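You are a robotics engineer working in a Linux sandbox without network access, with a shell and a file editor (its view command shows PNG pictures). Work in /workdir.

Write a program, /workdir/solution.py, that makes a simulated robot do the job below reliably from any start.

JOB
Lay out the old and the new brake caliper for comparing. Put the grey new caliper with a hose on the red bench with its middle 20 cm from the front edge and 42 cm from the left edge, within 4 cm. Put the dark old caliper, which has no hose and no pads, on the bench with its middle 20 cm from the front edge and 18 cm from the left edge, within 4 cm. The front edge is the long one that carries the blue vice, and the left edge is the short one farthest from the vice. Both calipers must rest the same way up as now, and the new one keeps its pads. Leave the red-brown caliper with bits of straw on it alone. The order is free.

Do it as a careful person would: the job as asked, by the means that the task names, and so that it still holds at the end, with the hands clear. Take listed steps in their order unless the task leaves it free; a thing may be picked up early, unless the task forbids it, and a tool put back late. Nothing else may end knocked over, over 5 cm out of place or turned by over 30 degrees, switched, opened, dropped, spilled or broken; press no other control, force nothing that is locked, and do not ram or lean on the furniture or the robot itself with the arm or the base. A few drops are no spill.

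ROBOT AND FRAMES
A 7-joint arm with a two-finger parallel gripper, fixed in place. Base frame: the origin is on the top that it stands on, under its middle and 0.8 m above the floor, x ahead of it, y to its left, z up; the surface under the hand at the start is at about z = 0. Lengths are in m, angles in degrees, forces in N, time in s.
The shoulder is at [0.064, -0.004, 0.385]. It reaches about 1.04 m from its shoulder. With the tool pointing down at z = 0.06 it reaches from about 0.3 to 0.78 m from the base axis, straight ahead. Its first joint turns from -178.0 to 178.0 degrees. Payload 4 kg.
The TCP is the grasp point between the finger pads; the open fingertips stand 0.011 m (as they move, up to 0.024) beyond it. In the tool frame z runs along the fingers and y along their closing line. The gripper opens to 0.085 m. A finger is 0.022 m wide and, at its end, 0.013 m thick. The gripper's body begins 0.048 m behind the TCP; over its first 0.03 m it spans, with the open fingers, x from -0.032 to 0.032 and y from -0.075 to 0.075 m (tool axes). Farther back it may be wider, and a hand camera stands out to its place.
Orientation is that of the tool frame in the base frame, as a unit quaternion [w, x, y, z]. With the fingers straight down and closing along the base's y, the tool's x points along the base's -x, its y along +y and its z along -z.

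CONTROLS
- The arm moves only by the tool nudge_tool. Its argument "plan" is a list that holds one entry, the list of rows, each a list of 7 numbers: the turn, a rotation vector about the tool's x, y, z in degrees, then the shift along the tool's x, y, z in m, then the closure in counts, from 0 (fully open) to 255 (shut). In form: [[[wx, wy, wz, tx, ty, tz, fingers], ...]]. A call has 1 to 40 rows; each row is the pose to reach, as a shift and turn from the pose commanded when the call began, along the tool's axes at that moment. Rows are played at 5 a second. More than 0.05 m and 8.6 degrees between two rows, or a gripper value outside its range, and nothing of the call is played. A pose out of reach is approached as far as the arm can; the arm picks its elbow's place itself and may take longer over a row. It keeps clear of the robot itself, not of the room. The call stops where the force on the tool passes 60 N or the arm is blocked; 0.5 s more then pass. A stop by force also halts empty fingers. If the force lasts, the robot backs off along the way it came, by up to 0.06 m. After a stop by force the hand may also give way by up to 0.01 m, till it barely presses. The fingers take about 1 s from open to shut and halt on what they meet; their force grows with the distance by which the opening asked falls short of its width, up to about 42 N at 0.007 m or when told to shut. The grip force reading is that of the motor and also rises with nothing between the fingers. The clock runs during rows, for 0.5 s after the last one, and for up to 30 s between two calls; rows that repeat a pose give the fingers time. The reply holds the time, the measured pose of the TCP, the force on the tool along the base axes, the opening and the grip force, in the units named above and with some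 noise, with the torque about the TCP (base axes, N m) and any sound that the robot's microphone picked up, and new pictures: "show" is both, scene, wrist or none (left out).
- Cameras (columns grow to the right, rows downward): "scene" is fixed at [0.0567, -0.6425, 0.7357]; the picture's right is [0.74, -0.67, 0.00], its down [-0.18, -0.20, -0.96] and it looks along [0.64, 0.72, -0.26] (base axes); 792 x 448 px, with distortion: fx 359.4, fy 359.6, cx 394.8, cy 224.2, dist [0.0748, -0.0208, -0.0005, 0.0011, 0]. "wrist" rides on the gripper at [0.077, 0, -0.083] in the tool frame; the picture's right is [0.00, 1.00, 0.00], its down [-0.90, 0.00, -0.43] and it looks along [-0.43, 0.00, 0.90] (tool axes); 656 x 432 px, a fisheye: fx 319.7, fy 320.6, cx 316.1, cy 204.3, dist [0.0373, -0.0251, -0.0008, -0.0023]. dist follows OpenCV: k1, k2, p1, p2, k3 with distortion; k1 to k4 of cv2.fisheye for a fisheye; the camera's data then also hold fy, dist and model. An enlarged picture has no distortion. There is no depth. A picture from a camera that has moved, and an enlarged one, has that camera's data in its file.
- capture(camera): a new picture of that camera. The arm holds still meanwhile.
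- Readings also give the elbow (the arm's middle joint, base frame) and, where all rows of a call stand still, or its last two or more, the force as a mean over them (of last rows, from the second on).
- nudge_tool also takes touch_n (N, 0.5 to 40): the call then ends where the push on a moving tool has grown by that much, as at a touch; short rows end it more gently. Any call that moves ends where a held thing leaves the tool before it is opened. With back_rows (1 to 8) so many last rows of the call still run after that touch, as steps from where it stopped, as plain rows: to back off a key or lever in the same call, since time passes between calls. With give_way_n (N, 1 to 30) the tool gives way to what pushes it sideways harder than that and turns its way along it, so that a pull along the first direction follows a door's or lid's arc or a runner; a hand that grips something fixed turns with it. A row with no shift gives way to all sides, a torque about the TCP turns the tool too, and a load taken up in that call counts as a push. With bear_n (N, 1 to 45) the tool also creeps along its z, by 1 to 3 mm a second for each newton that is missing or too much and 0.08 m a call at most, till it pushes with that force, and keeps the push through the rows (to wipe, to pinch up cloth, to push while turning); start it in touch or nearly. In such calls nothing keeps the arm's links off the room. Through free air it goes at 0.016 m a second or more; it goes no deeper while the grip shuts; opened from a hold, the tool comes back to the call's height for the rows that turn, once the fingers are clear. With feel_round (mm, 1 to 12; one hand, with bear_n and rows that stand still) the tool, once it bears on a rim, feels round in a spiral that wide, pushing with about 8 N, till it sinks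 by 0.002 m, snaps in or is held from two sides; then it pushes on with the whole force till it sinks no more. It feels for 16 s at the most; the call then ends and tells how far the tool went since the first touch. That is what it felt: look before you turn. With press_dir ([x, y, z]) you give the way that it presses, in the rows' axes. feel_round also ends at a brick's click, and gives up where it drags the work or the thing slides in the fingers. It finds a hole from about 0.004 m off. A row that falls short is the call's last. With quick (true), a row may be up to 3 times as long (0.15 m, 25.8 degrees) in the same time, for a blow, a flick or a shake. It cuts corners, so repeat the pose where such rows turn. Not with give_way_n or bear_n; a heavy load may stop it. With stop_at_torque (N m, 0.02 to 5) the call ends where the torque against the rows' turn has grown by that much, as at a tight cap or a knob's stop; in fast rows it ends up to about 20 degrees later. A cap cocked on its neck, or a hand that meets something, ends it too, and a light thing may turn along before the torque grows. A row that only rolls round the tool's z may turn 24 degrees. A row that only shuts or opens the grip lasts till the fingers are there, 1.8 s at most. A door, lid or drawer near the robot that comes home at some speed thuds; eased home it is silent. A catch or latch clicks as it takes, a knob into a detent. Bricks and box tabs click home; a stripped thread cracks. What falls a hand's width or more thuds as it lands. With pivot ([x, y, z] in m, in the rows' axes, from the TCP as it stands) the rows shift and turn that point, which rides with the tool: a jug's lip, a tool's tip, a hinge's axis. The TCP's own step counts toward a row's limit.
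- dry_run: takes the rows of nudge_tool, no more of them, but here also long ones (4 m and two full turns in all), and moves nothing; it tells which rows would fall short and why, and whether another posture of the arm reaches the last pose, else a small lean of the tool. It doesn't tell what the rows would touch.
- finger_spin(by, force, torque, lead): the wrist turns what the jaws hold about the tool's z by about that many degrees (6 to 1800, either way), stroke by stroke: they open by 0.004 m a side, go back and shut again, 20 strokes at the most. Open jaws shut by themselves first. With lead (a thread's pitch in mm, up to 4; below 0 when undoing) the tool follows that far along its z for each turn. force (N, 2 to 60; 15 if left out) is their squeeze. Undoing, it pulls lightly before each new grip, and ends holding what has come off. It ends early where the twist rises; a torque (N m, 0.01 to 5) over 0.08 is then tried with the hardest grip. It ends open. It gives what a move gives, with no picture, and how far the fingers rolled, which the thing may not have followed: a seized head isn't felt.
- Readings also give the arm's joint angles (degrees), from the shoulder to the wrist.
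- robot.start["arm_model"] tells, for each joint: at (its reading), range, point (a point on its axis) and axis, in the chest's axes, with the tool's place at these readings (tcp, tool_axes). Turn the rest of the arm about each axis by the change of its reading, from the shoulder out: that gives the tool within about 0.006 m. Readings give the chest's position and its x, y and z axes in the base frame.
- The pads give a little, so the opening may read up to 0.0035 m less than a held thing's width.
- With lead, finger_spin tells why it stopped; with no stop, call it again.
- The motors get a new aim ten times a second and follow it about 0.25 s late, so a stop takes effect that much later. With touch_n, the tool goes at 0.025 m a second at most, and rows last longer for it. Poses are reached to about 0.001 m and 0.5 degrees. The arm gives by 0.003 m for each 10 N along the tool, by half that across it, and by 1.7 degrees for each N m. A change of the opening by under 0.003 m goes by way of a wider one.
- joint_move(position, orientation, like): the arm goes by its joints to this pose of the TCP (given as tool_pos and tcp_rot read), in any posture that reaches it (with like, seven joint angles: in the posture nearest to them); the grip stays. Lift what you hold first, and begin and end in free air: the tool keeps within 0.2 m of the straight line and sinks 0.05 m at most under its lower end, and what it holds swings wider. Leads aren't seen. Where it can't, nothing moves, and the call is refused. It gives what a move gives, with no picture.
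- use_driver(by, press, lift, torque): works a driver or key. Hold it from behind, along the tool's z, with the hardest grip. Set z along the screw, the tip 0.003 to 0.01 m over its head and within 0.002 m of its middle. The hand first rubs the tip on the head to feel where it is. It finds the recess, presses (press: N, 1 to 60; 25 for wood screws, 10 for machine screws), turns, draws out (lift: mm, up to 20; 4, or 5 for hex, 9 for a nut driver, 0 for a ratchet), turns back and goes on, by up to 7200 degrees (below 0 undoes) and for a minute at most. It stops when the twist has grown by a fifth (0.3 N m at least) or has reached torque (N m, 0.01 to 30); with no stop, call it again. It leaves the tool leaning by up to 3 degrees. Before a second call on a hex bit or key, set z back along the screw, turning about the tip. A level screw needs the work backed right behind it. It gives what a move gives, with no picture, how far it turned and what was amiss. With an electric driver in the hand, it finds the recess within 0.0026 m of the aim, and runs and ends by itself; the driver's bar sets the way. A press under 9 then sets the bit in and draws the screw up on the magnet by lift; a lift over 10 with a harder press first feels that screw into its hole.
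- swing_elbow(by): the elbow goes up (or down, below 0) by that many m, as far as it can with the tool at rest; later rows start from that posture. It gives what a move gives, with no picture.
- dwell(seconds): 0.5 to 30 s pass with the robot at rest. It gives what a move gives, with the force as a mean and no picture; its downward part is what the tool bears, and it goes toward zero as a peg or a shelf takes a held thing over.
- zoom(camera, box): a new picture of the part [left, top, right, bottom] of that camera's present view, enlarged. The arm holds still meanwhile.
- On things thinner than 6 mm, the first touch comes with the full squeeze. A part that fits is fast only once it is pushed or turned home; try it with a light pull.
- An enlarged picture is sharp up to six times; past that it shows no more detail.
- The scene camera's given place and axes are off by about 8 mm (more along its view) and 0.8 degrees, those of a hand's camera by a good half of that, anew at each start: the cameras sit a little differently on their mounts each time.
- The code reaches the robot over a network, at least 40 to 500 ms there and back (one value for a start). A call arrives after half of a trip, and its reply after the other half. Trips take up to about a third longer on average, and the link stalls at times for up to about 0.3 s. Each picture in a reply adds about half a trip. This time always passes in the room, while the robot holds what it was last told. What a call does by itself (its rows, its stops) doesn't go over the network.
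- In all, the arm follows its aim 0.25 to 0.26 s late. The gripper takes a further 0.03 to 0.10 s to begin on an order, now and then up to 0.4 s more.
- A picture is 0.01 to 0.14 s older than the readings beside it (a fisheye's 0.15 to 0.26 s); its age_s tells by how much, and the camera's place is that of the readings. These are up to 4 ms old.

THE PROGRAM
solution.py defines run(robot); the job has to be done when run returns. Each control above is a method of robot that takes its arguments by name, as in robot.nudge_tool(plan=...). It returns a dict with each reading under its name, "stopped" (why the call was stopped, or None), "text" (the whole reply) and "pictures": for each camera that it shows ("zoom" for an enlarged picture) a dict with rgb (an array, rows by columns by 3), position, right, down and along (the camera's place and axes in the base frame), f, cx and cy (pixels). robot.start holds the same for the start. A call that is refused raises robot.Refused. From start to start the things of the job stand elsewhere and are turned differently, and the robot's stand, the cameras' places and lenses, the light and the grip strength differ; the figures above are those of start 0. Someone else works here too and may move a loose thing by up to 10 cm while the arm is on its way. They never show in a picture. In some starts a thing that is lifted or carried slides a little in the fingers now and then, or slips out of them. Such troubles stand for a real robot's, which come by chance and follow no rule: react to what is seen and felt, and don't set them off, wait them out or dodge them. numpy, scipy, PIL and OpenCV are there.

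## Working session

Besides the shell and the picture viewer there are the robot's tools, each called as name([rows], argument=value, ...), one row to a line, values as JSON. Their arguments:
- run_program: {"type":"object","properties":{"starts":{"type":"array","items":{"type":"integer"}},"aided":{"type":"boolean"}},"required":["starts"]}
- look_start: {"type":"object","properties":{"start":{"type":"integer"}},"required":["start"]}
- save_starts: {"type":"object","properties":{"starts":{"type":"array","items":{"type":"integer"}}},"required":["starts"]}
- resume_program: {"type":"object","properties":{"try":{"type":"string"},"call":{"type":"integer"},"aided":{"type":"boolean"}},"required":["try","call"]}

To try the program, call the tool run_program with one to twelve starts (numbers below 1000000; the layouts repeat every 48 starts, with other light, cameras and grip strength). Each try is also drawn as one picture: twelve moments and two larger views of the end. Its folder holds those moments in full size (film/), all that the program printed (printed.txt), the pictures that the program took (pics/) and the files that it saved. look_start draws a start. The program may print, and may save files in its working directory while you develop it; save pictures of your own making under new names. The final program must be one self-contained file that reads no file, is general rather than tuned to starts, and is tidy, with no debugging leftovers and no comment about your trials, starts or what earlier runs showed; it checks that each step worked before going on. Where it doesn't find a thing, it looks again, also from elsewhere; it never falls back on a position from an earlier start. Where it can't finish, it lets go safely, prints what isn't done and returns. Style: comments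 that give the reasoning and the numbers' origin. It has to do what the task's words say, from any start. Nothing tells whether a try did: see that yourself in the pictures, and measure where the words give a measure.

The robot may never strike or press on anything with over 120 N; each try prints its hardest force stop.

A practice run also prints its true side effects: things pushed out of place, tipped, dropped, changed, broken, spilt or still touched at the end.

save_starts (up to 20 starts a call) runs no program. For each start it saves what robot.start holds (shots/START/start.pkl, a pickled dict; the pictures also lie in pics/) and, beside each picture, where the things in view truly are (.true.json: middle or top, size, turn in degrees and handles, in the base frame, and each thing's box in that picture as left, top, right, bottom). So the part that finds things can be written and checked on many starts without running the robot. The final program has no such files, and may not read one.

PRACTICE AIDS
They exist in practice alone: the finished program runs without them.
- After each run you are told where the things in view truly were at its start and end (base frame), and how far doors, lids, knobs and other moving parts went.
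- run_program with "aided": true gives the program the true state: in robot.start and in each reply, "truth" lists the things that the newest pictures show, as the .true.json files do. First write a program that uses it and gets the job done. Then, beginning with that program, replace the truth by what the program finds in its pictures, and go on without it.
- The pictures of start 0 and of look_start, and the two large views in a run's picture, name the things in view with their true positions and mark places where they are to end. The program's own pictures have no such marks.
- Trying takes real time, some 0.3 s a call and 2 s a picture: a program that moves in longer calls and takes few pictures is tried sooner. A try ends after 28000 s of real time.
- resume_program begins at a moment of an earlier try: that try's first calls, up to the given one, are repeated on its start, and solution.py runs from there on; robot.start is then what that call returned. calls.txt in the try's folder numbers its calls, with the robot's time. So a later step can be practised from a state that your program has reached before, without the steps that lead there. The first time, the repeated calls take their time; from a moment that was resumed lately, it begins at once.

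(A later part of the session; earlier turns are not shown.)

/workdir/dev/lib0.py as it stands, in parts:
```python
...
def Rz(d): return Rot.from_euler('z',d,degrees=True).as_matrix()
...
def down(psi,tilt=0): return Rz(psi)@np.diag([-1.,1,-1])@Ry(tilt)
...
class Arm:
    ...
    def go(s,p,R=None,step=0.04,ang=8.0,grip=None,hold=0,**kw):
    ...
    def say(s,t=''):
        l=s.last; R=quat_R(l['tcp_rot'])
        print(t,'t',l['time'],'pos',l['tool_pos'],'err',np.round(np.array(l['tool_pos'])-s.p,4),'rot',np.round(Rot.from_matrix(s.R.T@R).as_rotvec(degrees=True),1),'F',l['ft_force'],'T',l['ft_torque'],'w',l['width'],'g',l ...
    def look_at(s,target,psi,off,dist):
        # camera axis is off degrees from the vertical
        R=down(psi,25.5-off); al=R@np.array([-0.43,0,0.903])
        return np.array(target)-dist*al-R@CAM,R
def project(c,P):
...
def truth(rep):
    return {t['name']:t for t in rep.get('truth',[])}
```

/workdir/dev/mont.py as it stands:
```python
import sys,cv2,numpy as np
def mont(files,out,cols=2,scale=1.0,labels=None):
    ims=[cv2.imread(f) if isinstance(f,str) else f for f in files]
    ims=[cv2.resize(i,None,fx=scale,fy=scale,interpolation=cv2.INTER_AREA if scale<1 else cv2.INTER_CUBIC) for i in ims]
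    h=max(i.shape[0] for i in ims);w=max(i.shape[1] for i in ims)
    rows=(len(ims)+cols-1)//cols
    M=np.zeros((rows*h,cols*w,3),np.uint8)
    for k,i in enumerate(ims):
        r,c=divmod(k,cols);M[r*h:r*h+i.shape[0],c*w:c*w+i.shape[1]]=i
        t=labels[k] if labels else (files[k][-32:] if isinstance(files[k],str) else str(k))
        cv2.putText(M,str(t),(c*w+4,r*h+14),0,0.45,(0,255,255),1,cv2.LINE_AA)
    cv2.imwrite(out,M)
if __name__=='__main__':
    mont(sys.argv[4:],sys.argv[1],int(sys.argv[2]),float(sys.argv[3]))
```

```bash
cd /workdir; ls runs/005_start2 runs/005_start2/pics | head -40; python3 dev/mont.py view/a.png 3 1.0 runs/005_start2/pics/*zoom.png; python3 - <<'E'
import cv2
a=cv2.imread('/workdir/view/a.png');print(a.shape)
h=a.shape[0]//5
cv2.imwrite('/workdir/view/a.png',a[:2*h]);cv2.imwrite('/workdir/view/b.png',a[2*h:4*h])
E
```

```text
runs/005_start2:
calls.txt
film
film.png
pics
printed.txt
shots.pkl
solution.py

runs/005_start2/pics:
000_scene.json
000_scene.png
000_wrist.json
000_wrist.png
002_wrist.json
002_wrist.png
003_zoom.json
003_zoom.png
005_wrist.json
005_wrist.png
006_zoom.json
006_zoom.png
009_wrist.json
009_wrist.png
010_zoom.json
010_zoom.png
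012_wrist.json
012_wrist.png
013_zoom.json
013_zoom.png
015_wrist.json
015_wrist.png
016_zoom.json
016_zoom.png
019_wrist.json
019_wrist.png
020_zoom.json
020_zoom.png
022_wrist.json
022_wrist.png
(3280, 2376, 3)
```

View /workdir/view/a.png

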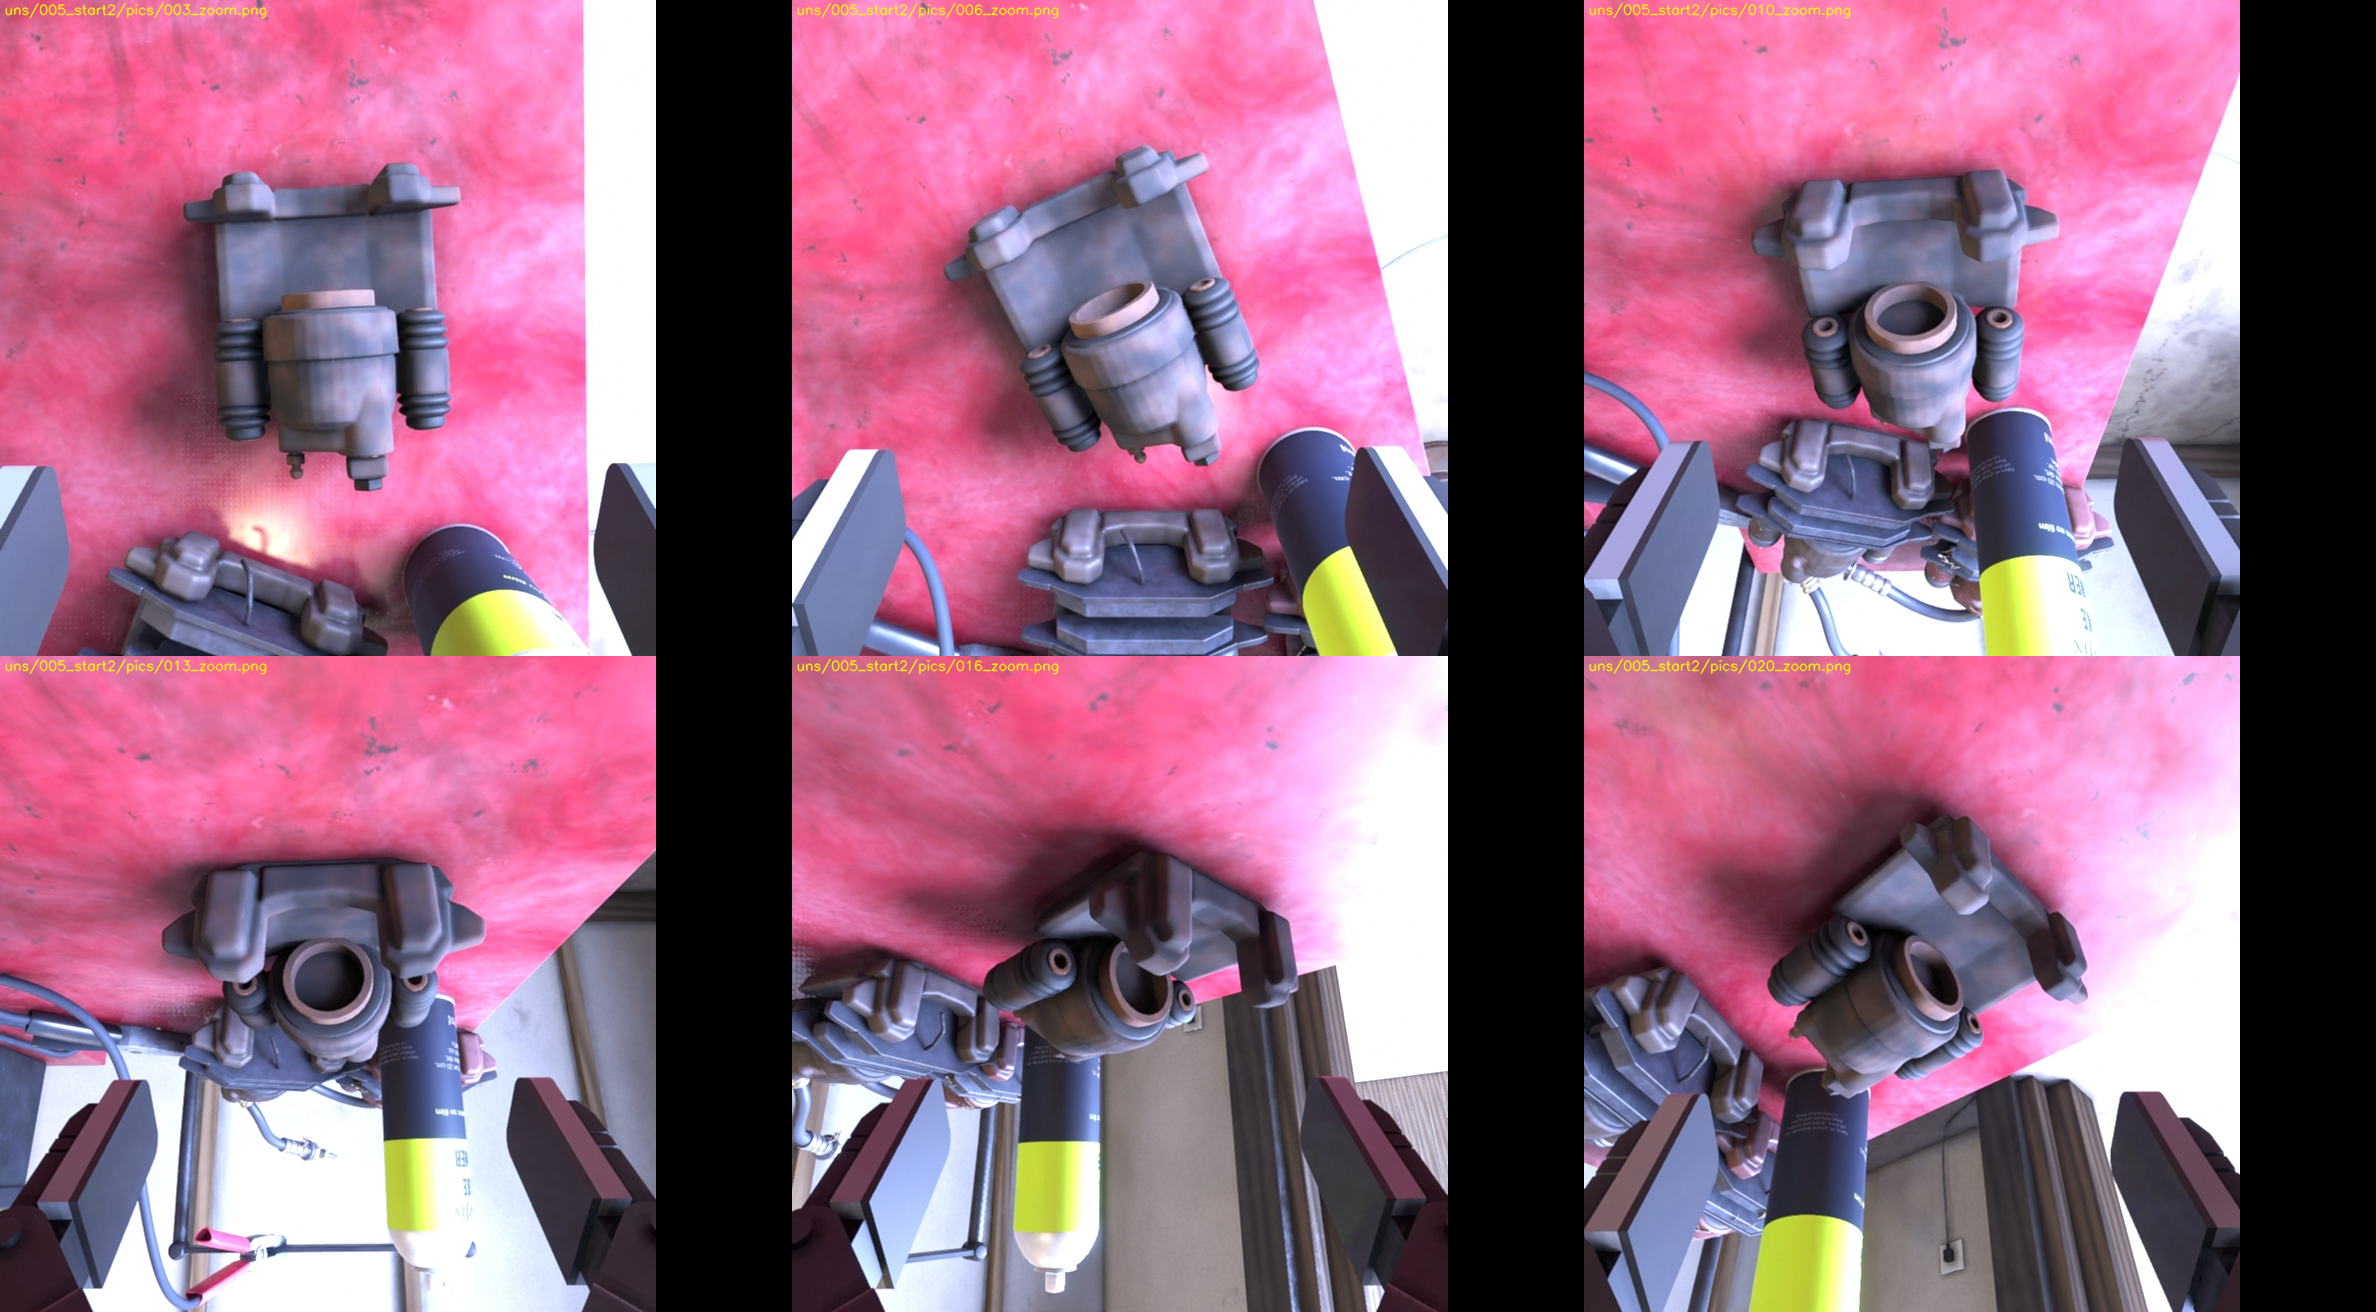

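View /workdir/view/b.png

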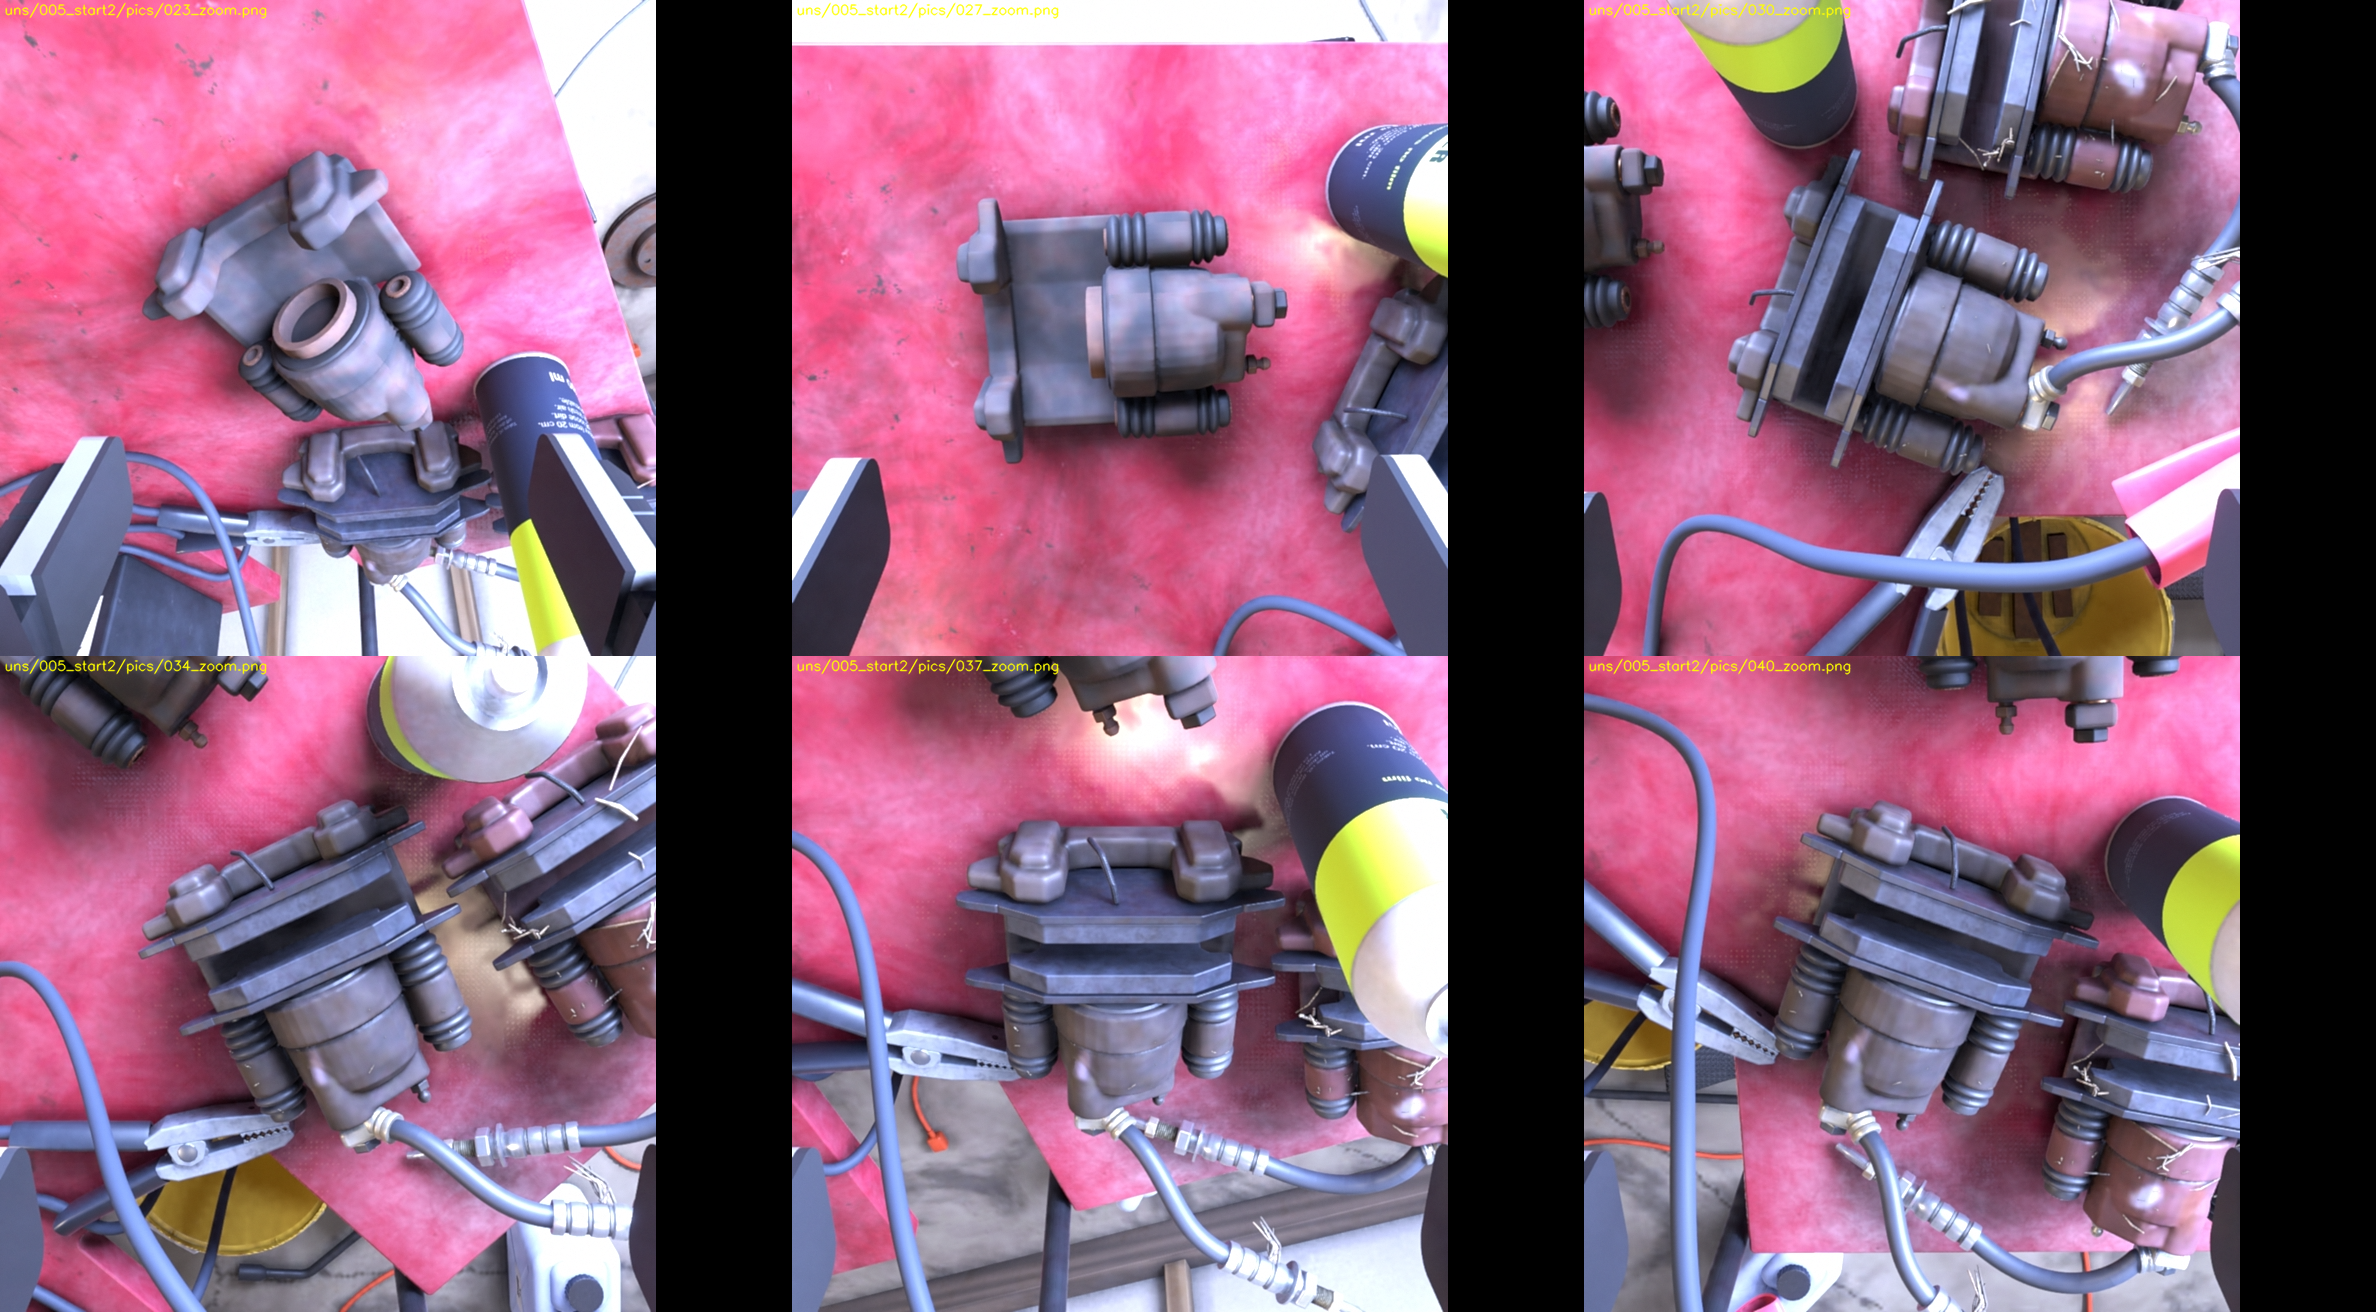

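View /workdir/runs/005_start2/film.png

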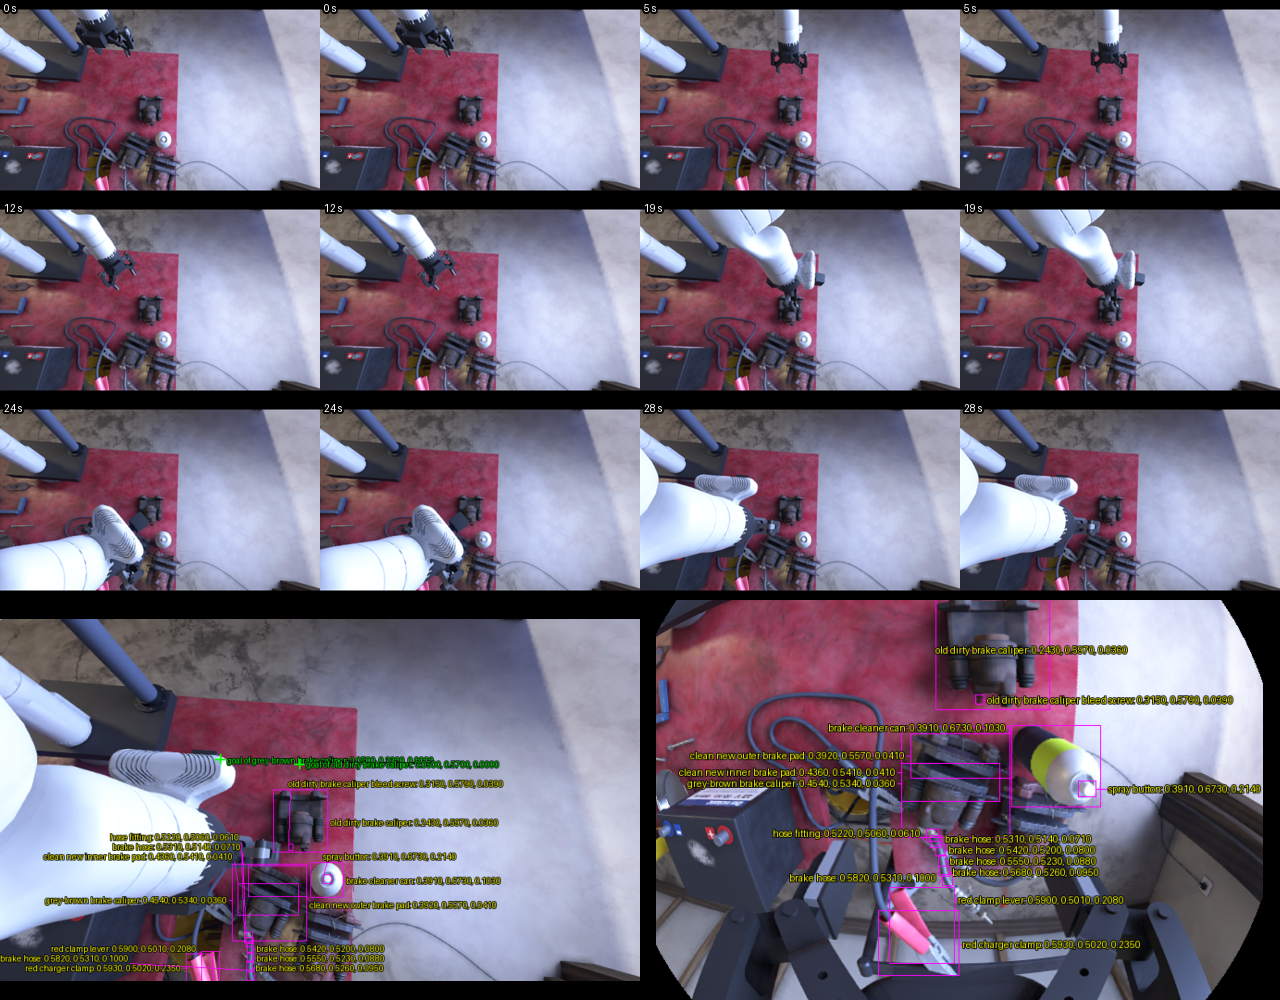

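```bash
cd /workdir; cat > dev/ortho.py <<'E'
exec(open('/workdir/dev/lib0.py').read())
def ortho(c,cen,yaw,z,half=0.11,res=0.00025,grid=True):
    n=int(2*half/res); g=(np.arange(n)-n/2)*res
    X,Y=np.meshgrid(g,-g); P=np.stack([X,Y,np.full_like(X,z)],-1)@Rz(yaw).T+[cen[0],cen[1],0]
    u=project(c,P).astype(np.float32)
    im=cv2.remap(c['rgb'],u[...,0],u[...,1],cv2.INTER_CUBIC)[...,::-1].copy()
    if grid:
        o=im.copy()
        for k in range(-int(half*100),int(half*100)+1):
            p=int(n/2+k*0.01/res)
            cv2.line(o,(p,0),(p,n),(0,255,0) if k%5 else (0,255,255),1);cv2.line(o,(0,p),(n,p),(0,255,0) if k%5 else (0,255,255),1)
            cv2.putText(im,str(k),(p-5,12),0,.4,(0,0,0),1);cv2.putText(im,str(-k),(2,p+4),0,.4,(0,0,0),1)
        im=cv2.addWeighted(im,.75,o,.25,0)
    return im
if __name__=='__main__':
    S=pickle.load(open('runs/005_start2/shots.pkl','rb')); S={s['tag']:s for s in S}
    a=ortho(S['o0']['zoom'],[.243,.597],-87,0.037,res=0.00028); b=ortho(S['n0']['zoom'],[.454,.534],-110.4,0.037,res=0.00028)
    cv2.imwrite('view/a.png',np.hstack([a,b]))
E
python3 dev/ortho.py
```

```text
(no output)
```

View /workdir/view/a.png

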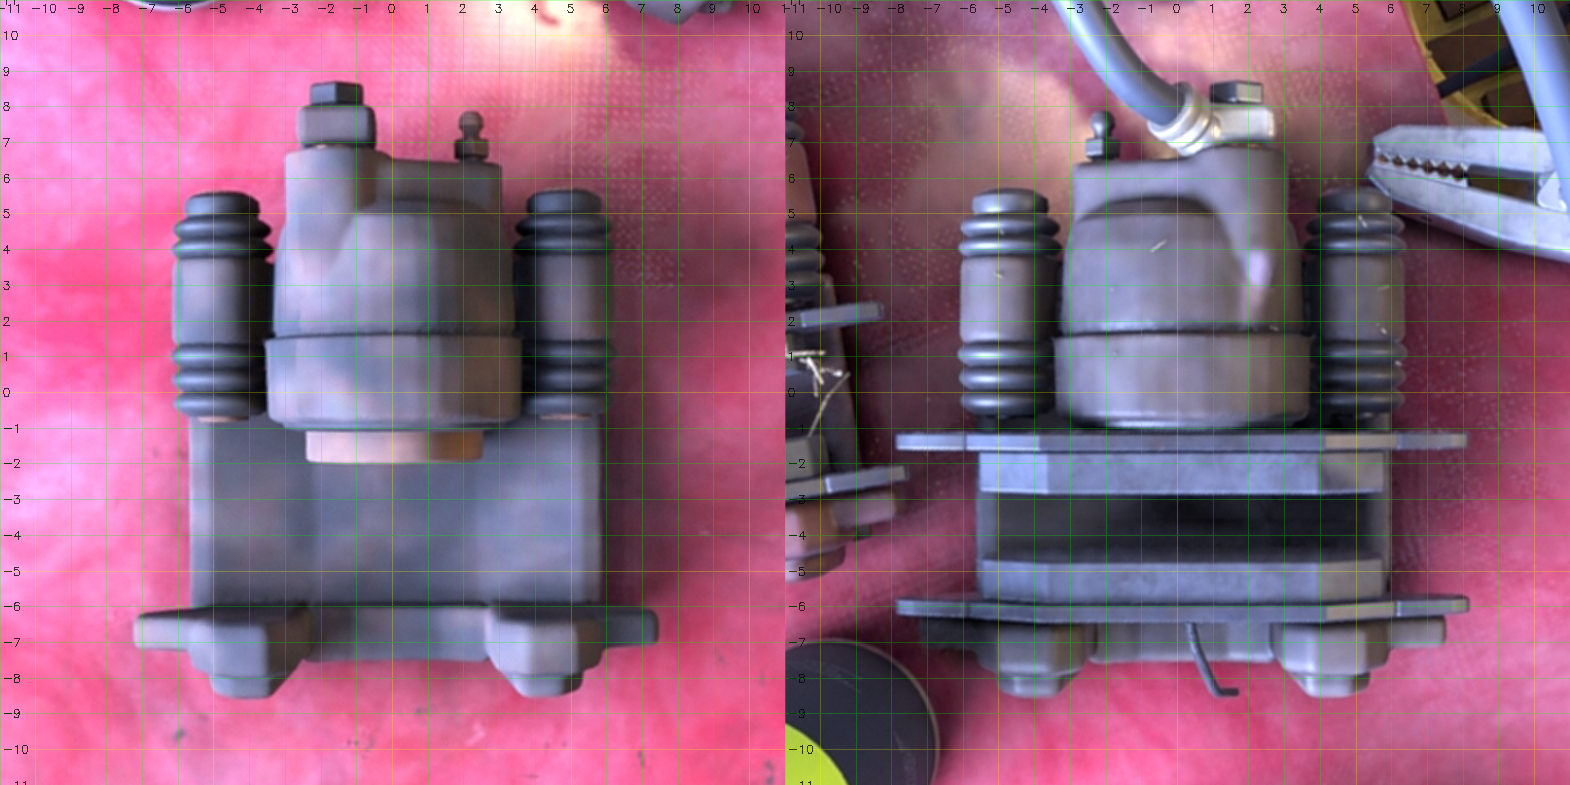

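```bash
cd /workdir; cat > dev/exp2.py <<'E'
def run(robot):
    a=Arm(robot); T=truth(robot.start)
    t=T['old dirty brake caliper']; c=np.array(t['centre']); th=t['yaw']
    R=down(th+90)
    def G(y,z,x=0): return np.array([c[0],c[1],0])+Rz(th)@[x,y,z]
    a.go(G(0,0.16),R)
    for g in (10,20,30,45,60,100,160,220,255,0):
        a.go(a.p,grip=g,hold=4); print(g,a.last['width'],a.last['gripper_force'])
    for y in (0.003,0.012,-0.005):
        a.go(G(y,0.095),R,grip=25,hold=3); a.say('above')
        a.go(G(y,0.04),touch_n=6,step=0.01); a.say('touch')
        a.go(a.p,hold=3); a.say('still')
        a.go(a.p,grip=255,hold=6,show='wrist'); a.say('shut')
        z=a.p[2]
        for dz in (0.005,0.01,0.02,0.04):
            a.go(G(y,z+dz),step=0.004,hold=3); a.say('lift')
            if a.last['stopped']: break
        a.go(a.p,hold=10,show='both'); a.say('hold'); print(truth(a.last)['old dirty brake caliper'])
        a.go(G(y,z),step=0.004,hold=3); a.say('down')
        a.go(a.p,grip=0,hold=3); a.go(G(y,0.12),show='both'); t=truth(a.last)['old dirty brake caliper']; print(t); c=np.array(t['centre']); th=t['yaw']; R=down(th+90)
E
cat dev/lib0.py dev/exp2.py > solution.py
```

```text
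(no output)
```

run_program(starts=[2], aided=true)

```text
start 2: the program ran to its end; ended at 94 s after 46 calls; force stops 0; side effects: none; picture: runs/006_start2/film.png
truly, at the start (base frame, m): grey-brown brake caliper middle [0.454, 0.534, 0.036], turned -110.0 degrees; red workbench top top [0.23, -0.15, 0.0], turned -90.0 degrees; old dirty brake caliper middle [0.243, 0.597, 0.036], turned -87.0 degrees; spray button middle [0.391, 0.673, 0.214], slid to -0.0 (shut 0.0, open 0.003); old dirty brake caliper piston middle [0.242, 0.597, 0.037], slid to 0.0084 (shut 0.0, open 0.016); old dirty brake caliper bleed screw middle [0.315, 0.579, 0.039], turned to 0.0 degrees (shut 0.0, open 90.0); brake cleaner can middle [0.391, 0.673, 0.103], turned -160.0 degrees; clean new outer brake pad middle [0.392, 0.557, 0.041], turned -110.0 degrees; clean new inner brake pad middle [0.436, 0.541, 0.041], turned -110.0 degrees
truly, at the end (base frame, m): grey-brown brake caliper middle [0.454, 0.534, 0.036], turned -110.0 degrees; red workbench top top [0.23, -0.15, 0.0], turned -90.0 degrees; old dirty brake caliper middle [0.243, 0.6, 0.036], turned -87.0 degrees; old dirty brake caliper piston middle [0.243, 0.6, 0.037], slid to 0.0084 (shut 0.0, open 0.016); old dirty brake caliper right sleeve middle [0.271, 0.552, 0.035], slid to -0.0 (shut 0.0, open 0.058); old dirty brake caliper left sleeve middle [0.265, 0.65, 0.035], slid to -0.0 (shut 0.0, open 0.058); old dirty brake caliper bleed screw middle [0.315, 0.582, 0.039], turned to 0.0 degrees (shut 0.0, open 90.0); brake cleaner can middle [0.391, 0.673, 0.103], turned -160.0 degrees; clean new outer brake pad middle [0.392, 0.557, 0.041], turned -110.0 degrees; spray button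 middle [0.391, 0.673, 0.214], slid to -0.0 (shut 0.0, open 0.003); clean new inner brake pad middle [0.436, 0.541, 0.041], turned -110.0 degrees; grassy new outer brake pad middle [0.469, 0.693, 0.041], turned -101.0 degrees; grassy new inner brake pad middle [0.516, 0.683, 0.041], turned -101.0 degrees; hose fitting middle [0.522, 0.506, 0.061], turned to 0.0 degrees (shut 0.0, open 10.0); brake hose middle [0.531, 0.514, 0.071], turned to 0.1 degrees (shut 0.0, open 50.0); grey-brown brake caliper bleed screw middle [0.529, 0.53, 0.039], turned to 0.0 degrees (shut 0.0, open 90.0)
truly, parts that move: spray button slides from 0 (shut) to 3 (open) mm: -0 at the start, -0 to -0 on the way, -0 at the end; old dirty brake caliper piston slides from 0 (shut) to 16 (open) mm: 8.4 at the start, 8.4 to 8.4 on the way, 8.4 at the end; old dirty brake caliper bleed screw turns from 0 (shut) to 90 (open) degrees: 0 at the start, 0 to 0 on the way, 0 at the end; hose fitting turns from 0 (shut) to 10 (open) degrees: 0 at the start, 0 to 0 on the way, 0 at the end; brake hose turns from 0 (shut) to 50 (open) degrees: 0.1 at the start, 0.1 to 0.1 on the way, 0.1 at the end; grey-brown brake caliper bleed screw turns from 0 (shut) to 90 (open) degrees: 0 at the start, 0 to 0 on the way, 0 at the end; brake hose turns from 0 (shut) to 50 (open) degrees: -0 at the start, -0 to -0 on the way, -0 at the end; brake hose turns from 0 (shut) to 50 (open) degrees: 0.1 at the start, 0.1 to 0.1 on the way, 0.1 at the end
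], 'yaw': -87.0, 'tilt': 0, 'foot_top_z': [0.0, 0.073]}
above t 70.3 pos [0.2393, 0.5964, 0.0932] err [ 0.0013 -0.0023 -0.0018] rot [-0.2  0.1 -0.2] F [0.6, -0.5, 0.9] T [0.01, 0.0, 0.01] w 0.0773 g 0.1 q [71.2, 61.2, -4.1, 65.1, 4.2, 53.6, 107.6]
STOP stopped in row 5: the force on the tool changed by as much as was asked; the commanded pose now lies on the row's line, as far along as the tool got
touch t 72.7 pos [0.238, 0.5986, 0.0632] err [0. 0. 0.] rot [0. 0. 0.] F [-0.8, 0.1, 2.0] T [-0.07, -0.03, 0.04] w 0.0773 g 0.5 q [71.3, 64.3, -4.3, 64.4, 4.8, 51.4, 107.1]
still t 74.0 pos [0.2391, 0.5985, 0.0635] err [ 0.0011 -0.0001  0.0003] rot [-0.1 -0.  -0. ] F [0.7, 0.9, 0.2] T [0.01, -0.04, 0.01] w 0.0773 g 0.1 q [71.2, 64.2, -4.3, 64.5, 4.8, 51.3, 107.2]
shut t 76.4 pos [0.2397, 0.5986, 0.0687] err [0.0017 0.     0.0055] rot [-0.2 -0.5 -0.1] F [-0.3, -2.6, 7.2] T [-0.07, -0.01, 0.02] w 0.0636 g 27.0 q [71.4, 63.5, -4.2, 64.9, 5.0, 51.2, 107.0]
lift t 78.0 pos [0.2396, 0.599, 0.0725] err [0.0016 0.0003 0.0043] rot [-0.1 -0.3 -0. ] F [0.8, -3.4, 8.0] T [-0.1, -0.01, 0.03] w 0.0604 g 25.7 q [71.3, 63.4, -4.3, 64.5, 5.0, 52.1, 106.9]
lift t 80.2 pos [0.2402, 0.5994, 0.0874] err [0.0022 0.0007 0.0142] rot [ 0.  -0.5 -0. ] F [-2.5, -10.5, 22.7] T [-0.31, -0.01, -0.02] w 0.0408 g 26.2 q [71.2, 62.2, -4.5, 64.2, 5.1, 53.6, 106.9]
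lift t 82.0 pos [0.2405, 0.5994, 0.0966] err [0.0025 0.0007 0.0134] rot [-0.6 -0.2 -0. ] F [0.6, -8.4, 20.3] T [-0.21, 0.05, -0.01] w 0.0003 g 18.4 q [70.9, 61.1, -4.8, 64.9, 5.2, 53.6, 106.9]
STOP stopped in row 5: the held thing left the tool; the commanded pose is now the measured one
lift t 83.4 pos [0.2387, 0.5988, 0.097] err [0. 0. 0.] rot [0. 0. 0.] F [-0.5, -0.4, -0.4] T [0.02, -0.01, 0.01] w 0.0003 g 22.4 q [71.0, 61.1, -5.0, 64.6, 5.4, 54.2, 106.7]
hold t 86.2 pos [0.2388, 0.5987, 0.0967] err [ 0.0001 -0.0001 -0.0003] rot [ 0.1  0.  -0. ] F [0.2, 0.0, 0.9] T [-0.01, -0.03, 0.0] w 0.0003 g 22.0 q [71.0, 61.2, -5.0, 64.5, 5.4, 54.3, 106.7]
{'name': 'old dirty brake caliper', 'centre': [0.243, 0.6, 0.036], 'size': [0.151, 0.166, 0.073], 'yaw': -87.0, 'tilt': 0, 'foot_top_z': [0.0, 0.073]}
down t 89.2 pos [0.2389, 0.5996, 0.0963] err [0.0009 0.0009 0.0331] rot [-0.1 -0.2  0.1] F [-5.4, -20.7, 51.3] T [-0.46, 0.09, -0.05] w 0.0003 g 18.0 q [71.0, 61.3, -5.1, 64.6, 5.8, 53.9, 106.2]
{'name': 'old dirty brake caliper', 'centre': [0.243, 0.6, 0.036], 'size': [0.151, 0.166, 0.073], 'yaw': -87.0, 'tilt': 0, 'foot_top_z': [0.0, 0.073]}
```

```bash
cd /workdir; cut -c1-190 runs/006_start2/printed.txt | head -36; ls runs/006_start2/pics/*wrist.png; python3 dev/mont.py view/a.png 3 0.8 $(ls runs/006_start2/pics/*wrist.png | sed -n 2,7p)
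```

```text
10 0.0825 0.1
20 0.0785 0.0
30 0.0754 0.0
45 0.07 0.0
60 0.0654 0.1
100 0.052 0.1
160 0.0318 0.0
220 0.0112 0.1
255 0.0002 21.7
0 0.0848 0.0
above t 23.3 pos [0.2452, 0.5953, 0.0953] err [-0.0008 -0.0019  0.0003] rot [ 0.   0.  -0.1] F [-1.2, 0.4, 0.2] T [0.0, 0.02, 0.0] w 0.0767 g 0.2 q [72.9, 61.1, 0.7, 64.6, -0.7, 54.3, 110.9]
STOP stopped in row 5: the force on the tool changed by as much as was asked; the commanded pose now lies on the row's line, as far along as the tool got
touch t 25.6 pos [0.2453, 0.5974, 0.0631] err [0. 0. 0.] rot [0. 0. 0.] F [0.0, -1.0, 0.7] T [0.0, -0.01, 0.02] w 0.0773 g 0.2 q [72.7, 64.3, 0.2, 64.0, -0.2, 51.8, 110.5]
still t 26.9 pos [0.2453, 0.5974, 0.0631] err [0. 0. 0.] rot [0. 0. 0.] F [-0.4, 0.0, 0.8] T [-0.04, 0.01, 0.02] w 0.0773 g 0.2 q [72.7, 64.3, 0.2, 64.0, -0.2, 51.7, 110.6]
shut t 29.3 pos [0.2457, 0.5978, 0.0676] err [0.0004 0.0004 0.0045] rot [-0.2 -0.1 -0.1] F [-1.0, -1.6, 7.3] T [-0.14, 0.05, 0.01] w 0.0643 g 24.3 q [72.7, 63.7, 0.2, 64.3, -0.2, 51.8, 110.6
lift t 30.9 pos [0.2457, 0.5976, 0.0726] err [-0.0003  0.0004  0.0045] rot [-0.2 -0.1 -0.1] F [-1.3, -1.7, 6.3] T [-0.02, 0.01, -0.03] w 0.0604 g 25.7 q [72.7, 63.3, 0.1, 64.4, 0.0, 52.1, 11
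lift t 33.0 pos [0.2466, 0.5978, 0.086] err [0.0006 0.0006 0.0129] rot [-0.2 -0.2 -0.1] F [-2.4, -7.6, 19.9] T [-0.22, 0.13, -0.03] w 0.0433 g 24.1 q [72.6, 62.1, 0.0, 64.2, 0.1, 53.5, 110.5
STOP stopped in row 6: the held thing left the tool; the commanded pose is now the measured one
lift t 34.7 pos [0.2478, 0.598, 0.0966] err [0. 0. 0.] rot [0. 0. 0.] F [-0.4, 0.3, 1.6] T [-0.02, -0.03, -0.01] w 0.0 g 20.2 q [72.3, 61.3, -0.3, 63.9, 0.3, 54.7, 110.3]
hold t 37.5 pos [0.2479, 0.5983, 0.0965] err [ 0.0001  0.0003 -0.0001] rot [-0.1 -0.1 -0. ] F [-0.1, -0.1, 0.6] T [0.03, 0.01, -0.03] w 0.0 g 20.2 q [72.3, 61.2, -0.3, 64.0, 0.3, 54.5, 110.3
{'name': 'old dirty brake caliper', 'centre': [0.243, 0.598, 0.036], 'size': [0.151, 0.166, 0.073], 'yaw': -87.0, 'tilt': 0, 'foot_top_z': [0.0, 0.073]}
down t 40.5 pos [0.2483, 0.5988, 0.0963] err [0.0023 0.0016 0.0332] rot [-0.3 -0.1 -0. ] F [-5.0, -22.4, 52.2] T [-0.59, 0.21, 0.02] w 0.0 g 18.4 q [72.1, 61.3, -0.7, 63.9, 0.8, 54.4, 110.1]
{'name': 'old dirty brake caliper', 'centre': [0.243, 0.598, 0.036], 'size': [0.151, 0.166, 0.073], 'yaw': -87.0, 'tilt': 0, 'foot_top_z': [0.0, 0.073]}
above t 46.3 pos [0.2557, 0.5984, 0.0954] err [ 0.0007 -0.0002  0.0004] rot [-0.3 -0.   0.1] F [0.3, 0.8, -0.1] T [0.01, -0.02, -0.02] w 0.0773 g 0.2 q [71.0, 61.7, -1.7, 63.1, 1.7, 54.9, 11
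STOP stopped in row 5: the force on the tool changed by as much as was asked; the commanded pose now lies on the row's line, as far along as the tool got
touch t 48.6 pos [0.2556, 0.5993, 0.0646] err [0. 0. 0.] rot [0. 0. 0.] F [0.4, 0.0, 2.9] T [0.01, 0.05, -0.01] w 0.0696 g 0.3 q [70.9, 64.7, -2.0, 62.8, 2.4, 52.4, 109.6]
still t 50.0 pos [0.2545, 0.5985, 0.0631] err [-0.0011 -0.0008 -0.0015] rot [ 0.1  0.  -0.1] F [0.4, -0.3, 0.8] T [0.01, 0.0, -0.03] w 0.0768 g 0.2 q [71.0, 64.7, -2.0, 62.9, 2.4, 52.3, 109.
shut t 52.3 pos [0.2549, 0.5986, 0.0681] err [-0.0007 -0.0007  0.0035] rot [-0.2 -0.  -0.3] F [-1.4, -2.9, 8.1] T [-0.09, 0.04, -0.02] w 0.0642 g 28.0 q [70.9, 64.2, -2.2, 63.3, 2.5, 52.2, 1
lift t 53.9 pos [0.2551, 0.5991, 0.0732] err [0.0001 0.0005 0.0036] rot [ 0.  -0.1 -0.6] F [0.7, -1.0, 8.5] T [-0.14, 0.02, 0.0] w 0.0599 g 28.1 q [71.0, 63.8, -2.2, 63.0, 2.7, 53.1, 109.7]
lift t 55.5 pos [0.2553, 0.5991, 0.0842] err [0.0003 0.0005 0.0096] rot [-0.1 -0.1 -0.5] F [-0.1, -7.6, 19.6] T [-0.07, 0.17, 0.16] w 0.046 g 24.9 q [70.8, 62.8, -2.4, 63.0, 2.8, 54.0, 109.7
lift t 57.2 pos [0.2557, 0.6, 0.0965] err [0.0007 0.0014 0.0119] rot [-0.1 -0.  -0.5] F [1.6, -6.2, 19.0] T [-0.18, 0.07, 0.01] w 0.0 g 20.6 q [70.6, 61.9, -2.7, 62.6, 2.9, 55.4, 109.7]
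STOP stopped in row 5: the held thing left the tool; the commanded pose is now the measured one
lift t 58.7 pos [0.2539, 0.599, 0.0966] err [0. 0. 0.] rot [0. 0. 0.] F [0.6, -0.2, 0.3] T [0.01, -0.01, 0.03] w 0.0 g 22.3 q [70.7, 61.7, -2.8, 63.0, 3.1, 55.2, 109.3]
hold t 61.5 pos [0.2541, 0.599, 0.0965] err [ 0.0002  0.     -0.0001] rot [0. 0. 0.] F [0.4, -0.1, -0.8] T [-0.01, -0.02, 0.02] w 0.0 g 22.7 q [70.7, 61.7, -2.8, 62.9, 3.1, 55.3, 109.3]
{'name': 'old dirty brake caliper', 'centre': [0.243, 0.599, 0.036], 'size': [0.151, 0.166, 0.073], 'yaw': -87.0, 'tilt': 0, 'foot_top_z': [0.0, 0.073]}
down t 64.5 pos [0.2545, 0.5999, 0.0964] err [-0.0005  0.0013  0.0318] rot [-0.1  0.2 -0.2] F [-7.7, -18.9, 47.2] T [-0.53, 0.3, 0.06] w 0.0 g 18.5 q [70.3, 62.0, -3.3, 62.5, 3.3, 55.4, 109.
runs/006_start2/pics/000_wrist.png
runs/006_start2/pics/019_wrist.png
runs/006_start2/pics/025_wrist.png
runs/006_start2/pics/029_wrist.png
runs/006_start2/pics/034_wrist.png
runs/006_start2/pics/040_wrist.png
runs/006_start2/pics/044_wrist.png
runs/006_start2/pics/049_wrist.png
runs/006_start2/pics/055_wrist.png
runs/006_start2/pics/059_wrist.png
```

View /workdir/view/a.png

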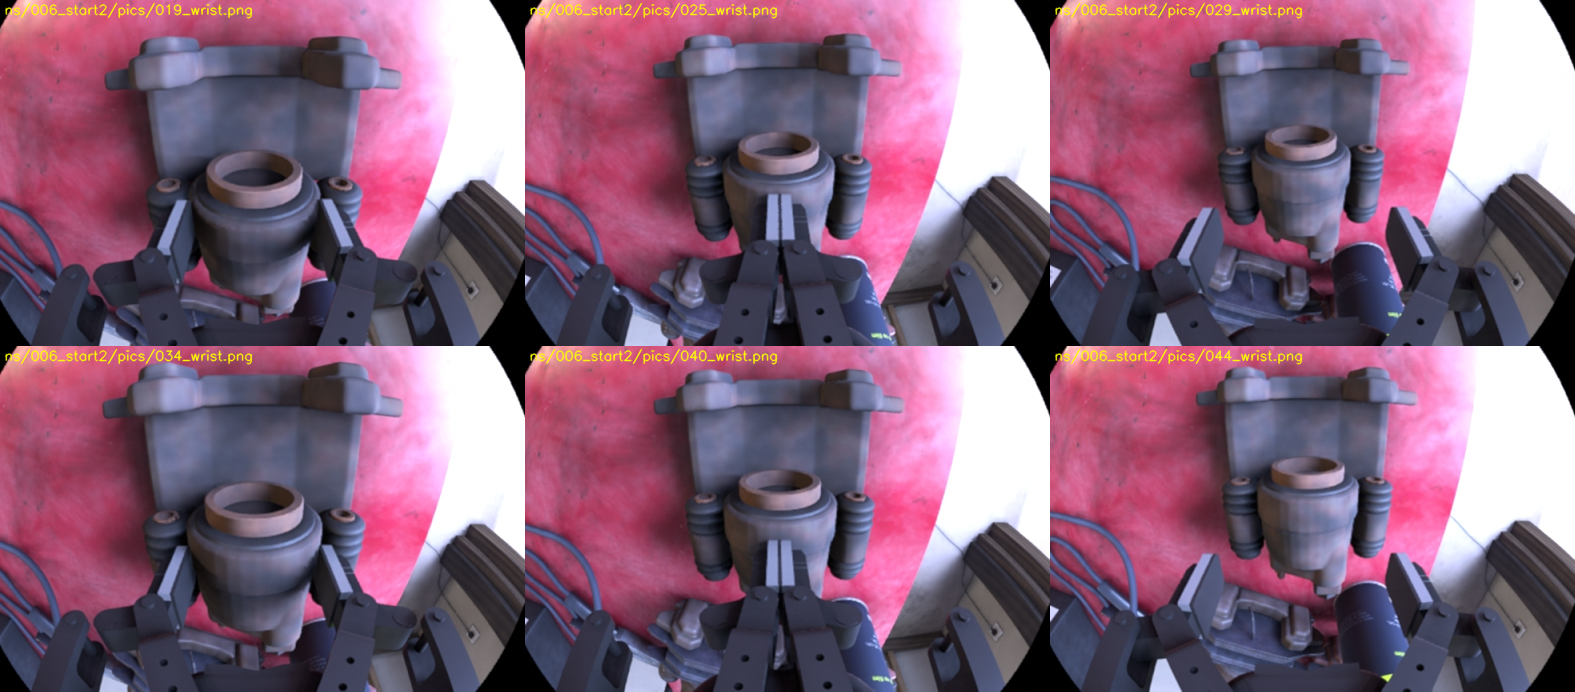

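```bash
cd /workdir; cat > dev/exp3.py <<'E'
def run(robot):
    a=Arm(robot); T=truth(robot.start)
    t=T['old dirty brake caliper']; old=np.array(t['centre']); th=t['yaw']
    out=[]
    def shot(tag,target,half=0.10):
        r=robot.capture(camera='wrist'); c=r['pictures']['wrist']
        u=project(c,target); d=np.linalg.norm(target-c['position']); h=c['f']*half/d
        box=[max(0,u[0]-h),max(0,u[1]-h),min(655,u[0]+h),min(431,u[1]+h)]
        z=robot.zoom(camera='wrist',box=[int(b) for b in box])
        out.append(dict(tag=tag,wide=c,zoom=z['pictures']['zoom'],truth=r.get('truth'),tool=(a.last['tool_pos'],a.last['tcp_rot']),box=box))
    a.go([0.15,0.45,0.3])
    for k,(psi,off,dist) in enumerate([(0,0,.36),(0,25,.33),(0,50,.30),(0,78,.30),(25,78,.30),(25,45,.3),(-20,45,.3)]):
        p,R=a.look_at(old,psi,off,dist)
        a.go(p,R); shot(k,old)
    pickle.dump(out,open('shots.pkl','wb'))
E
cat dev/lib0.py dev/exp3.py > solution.py
```

```text
(no output)
```

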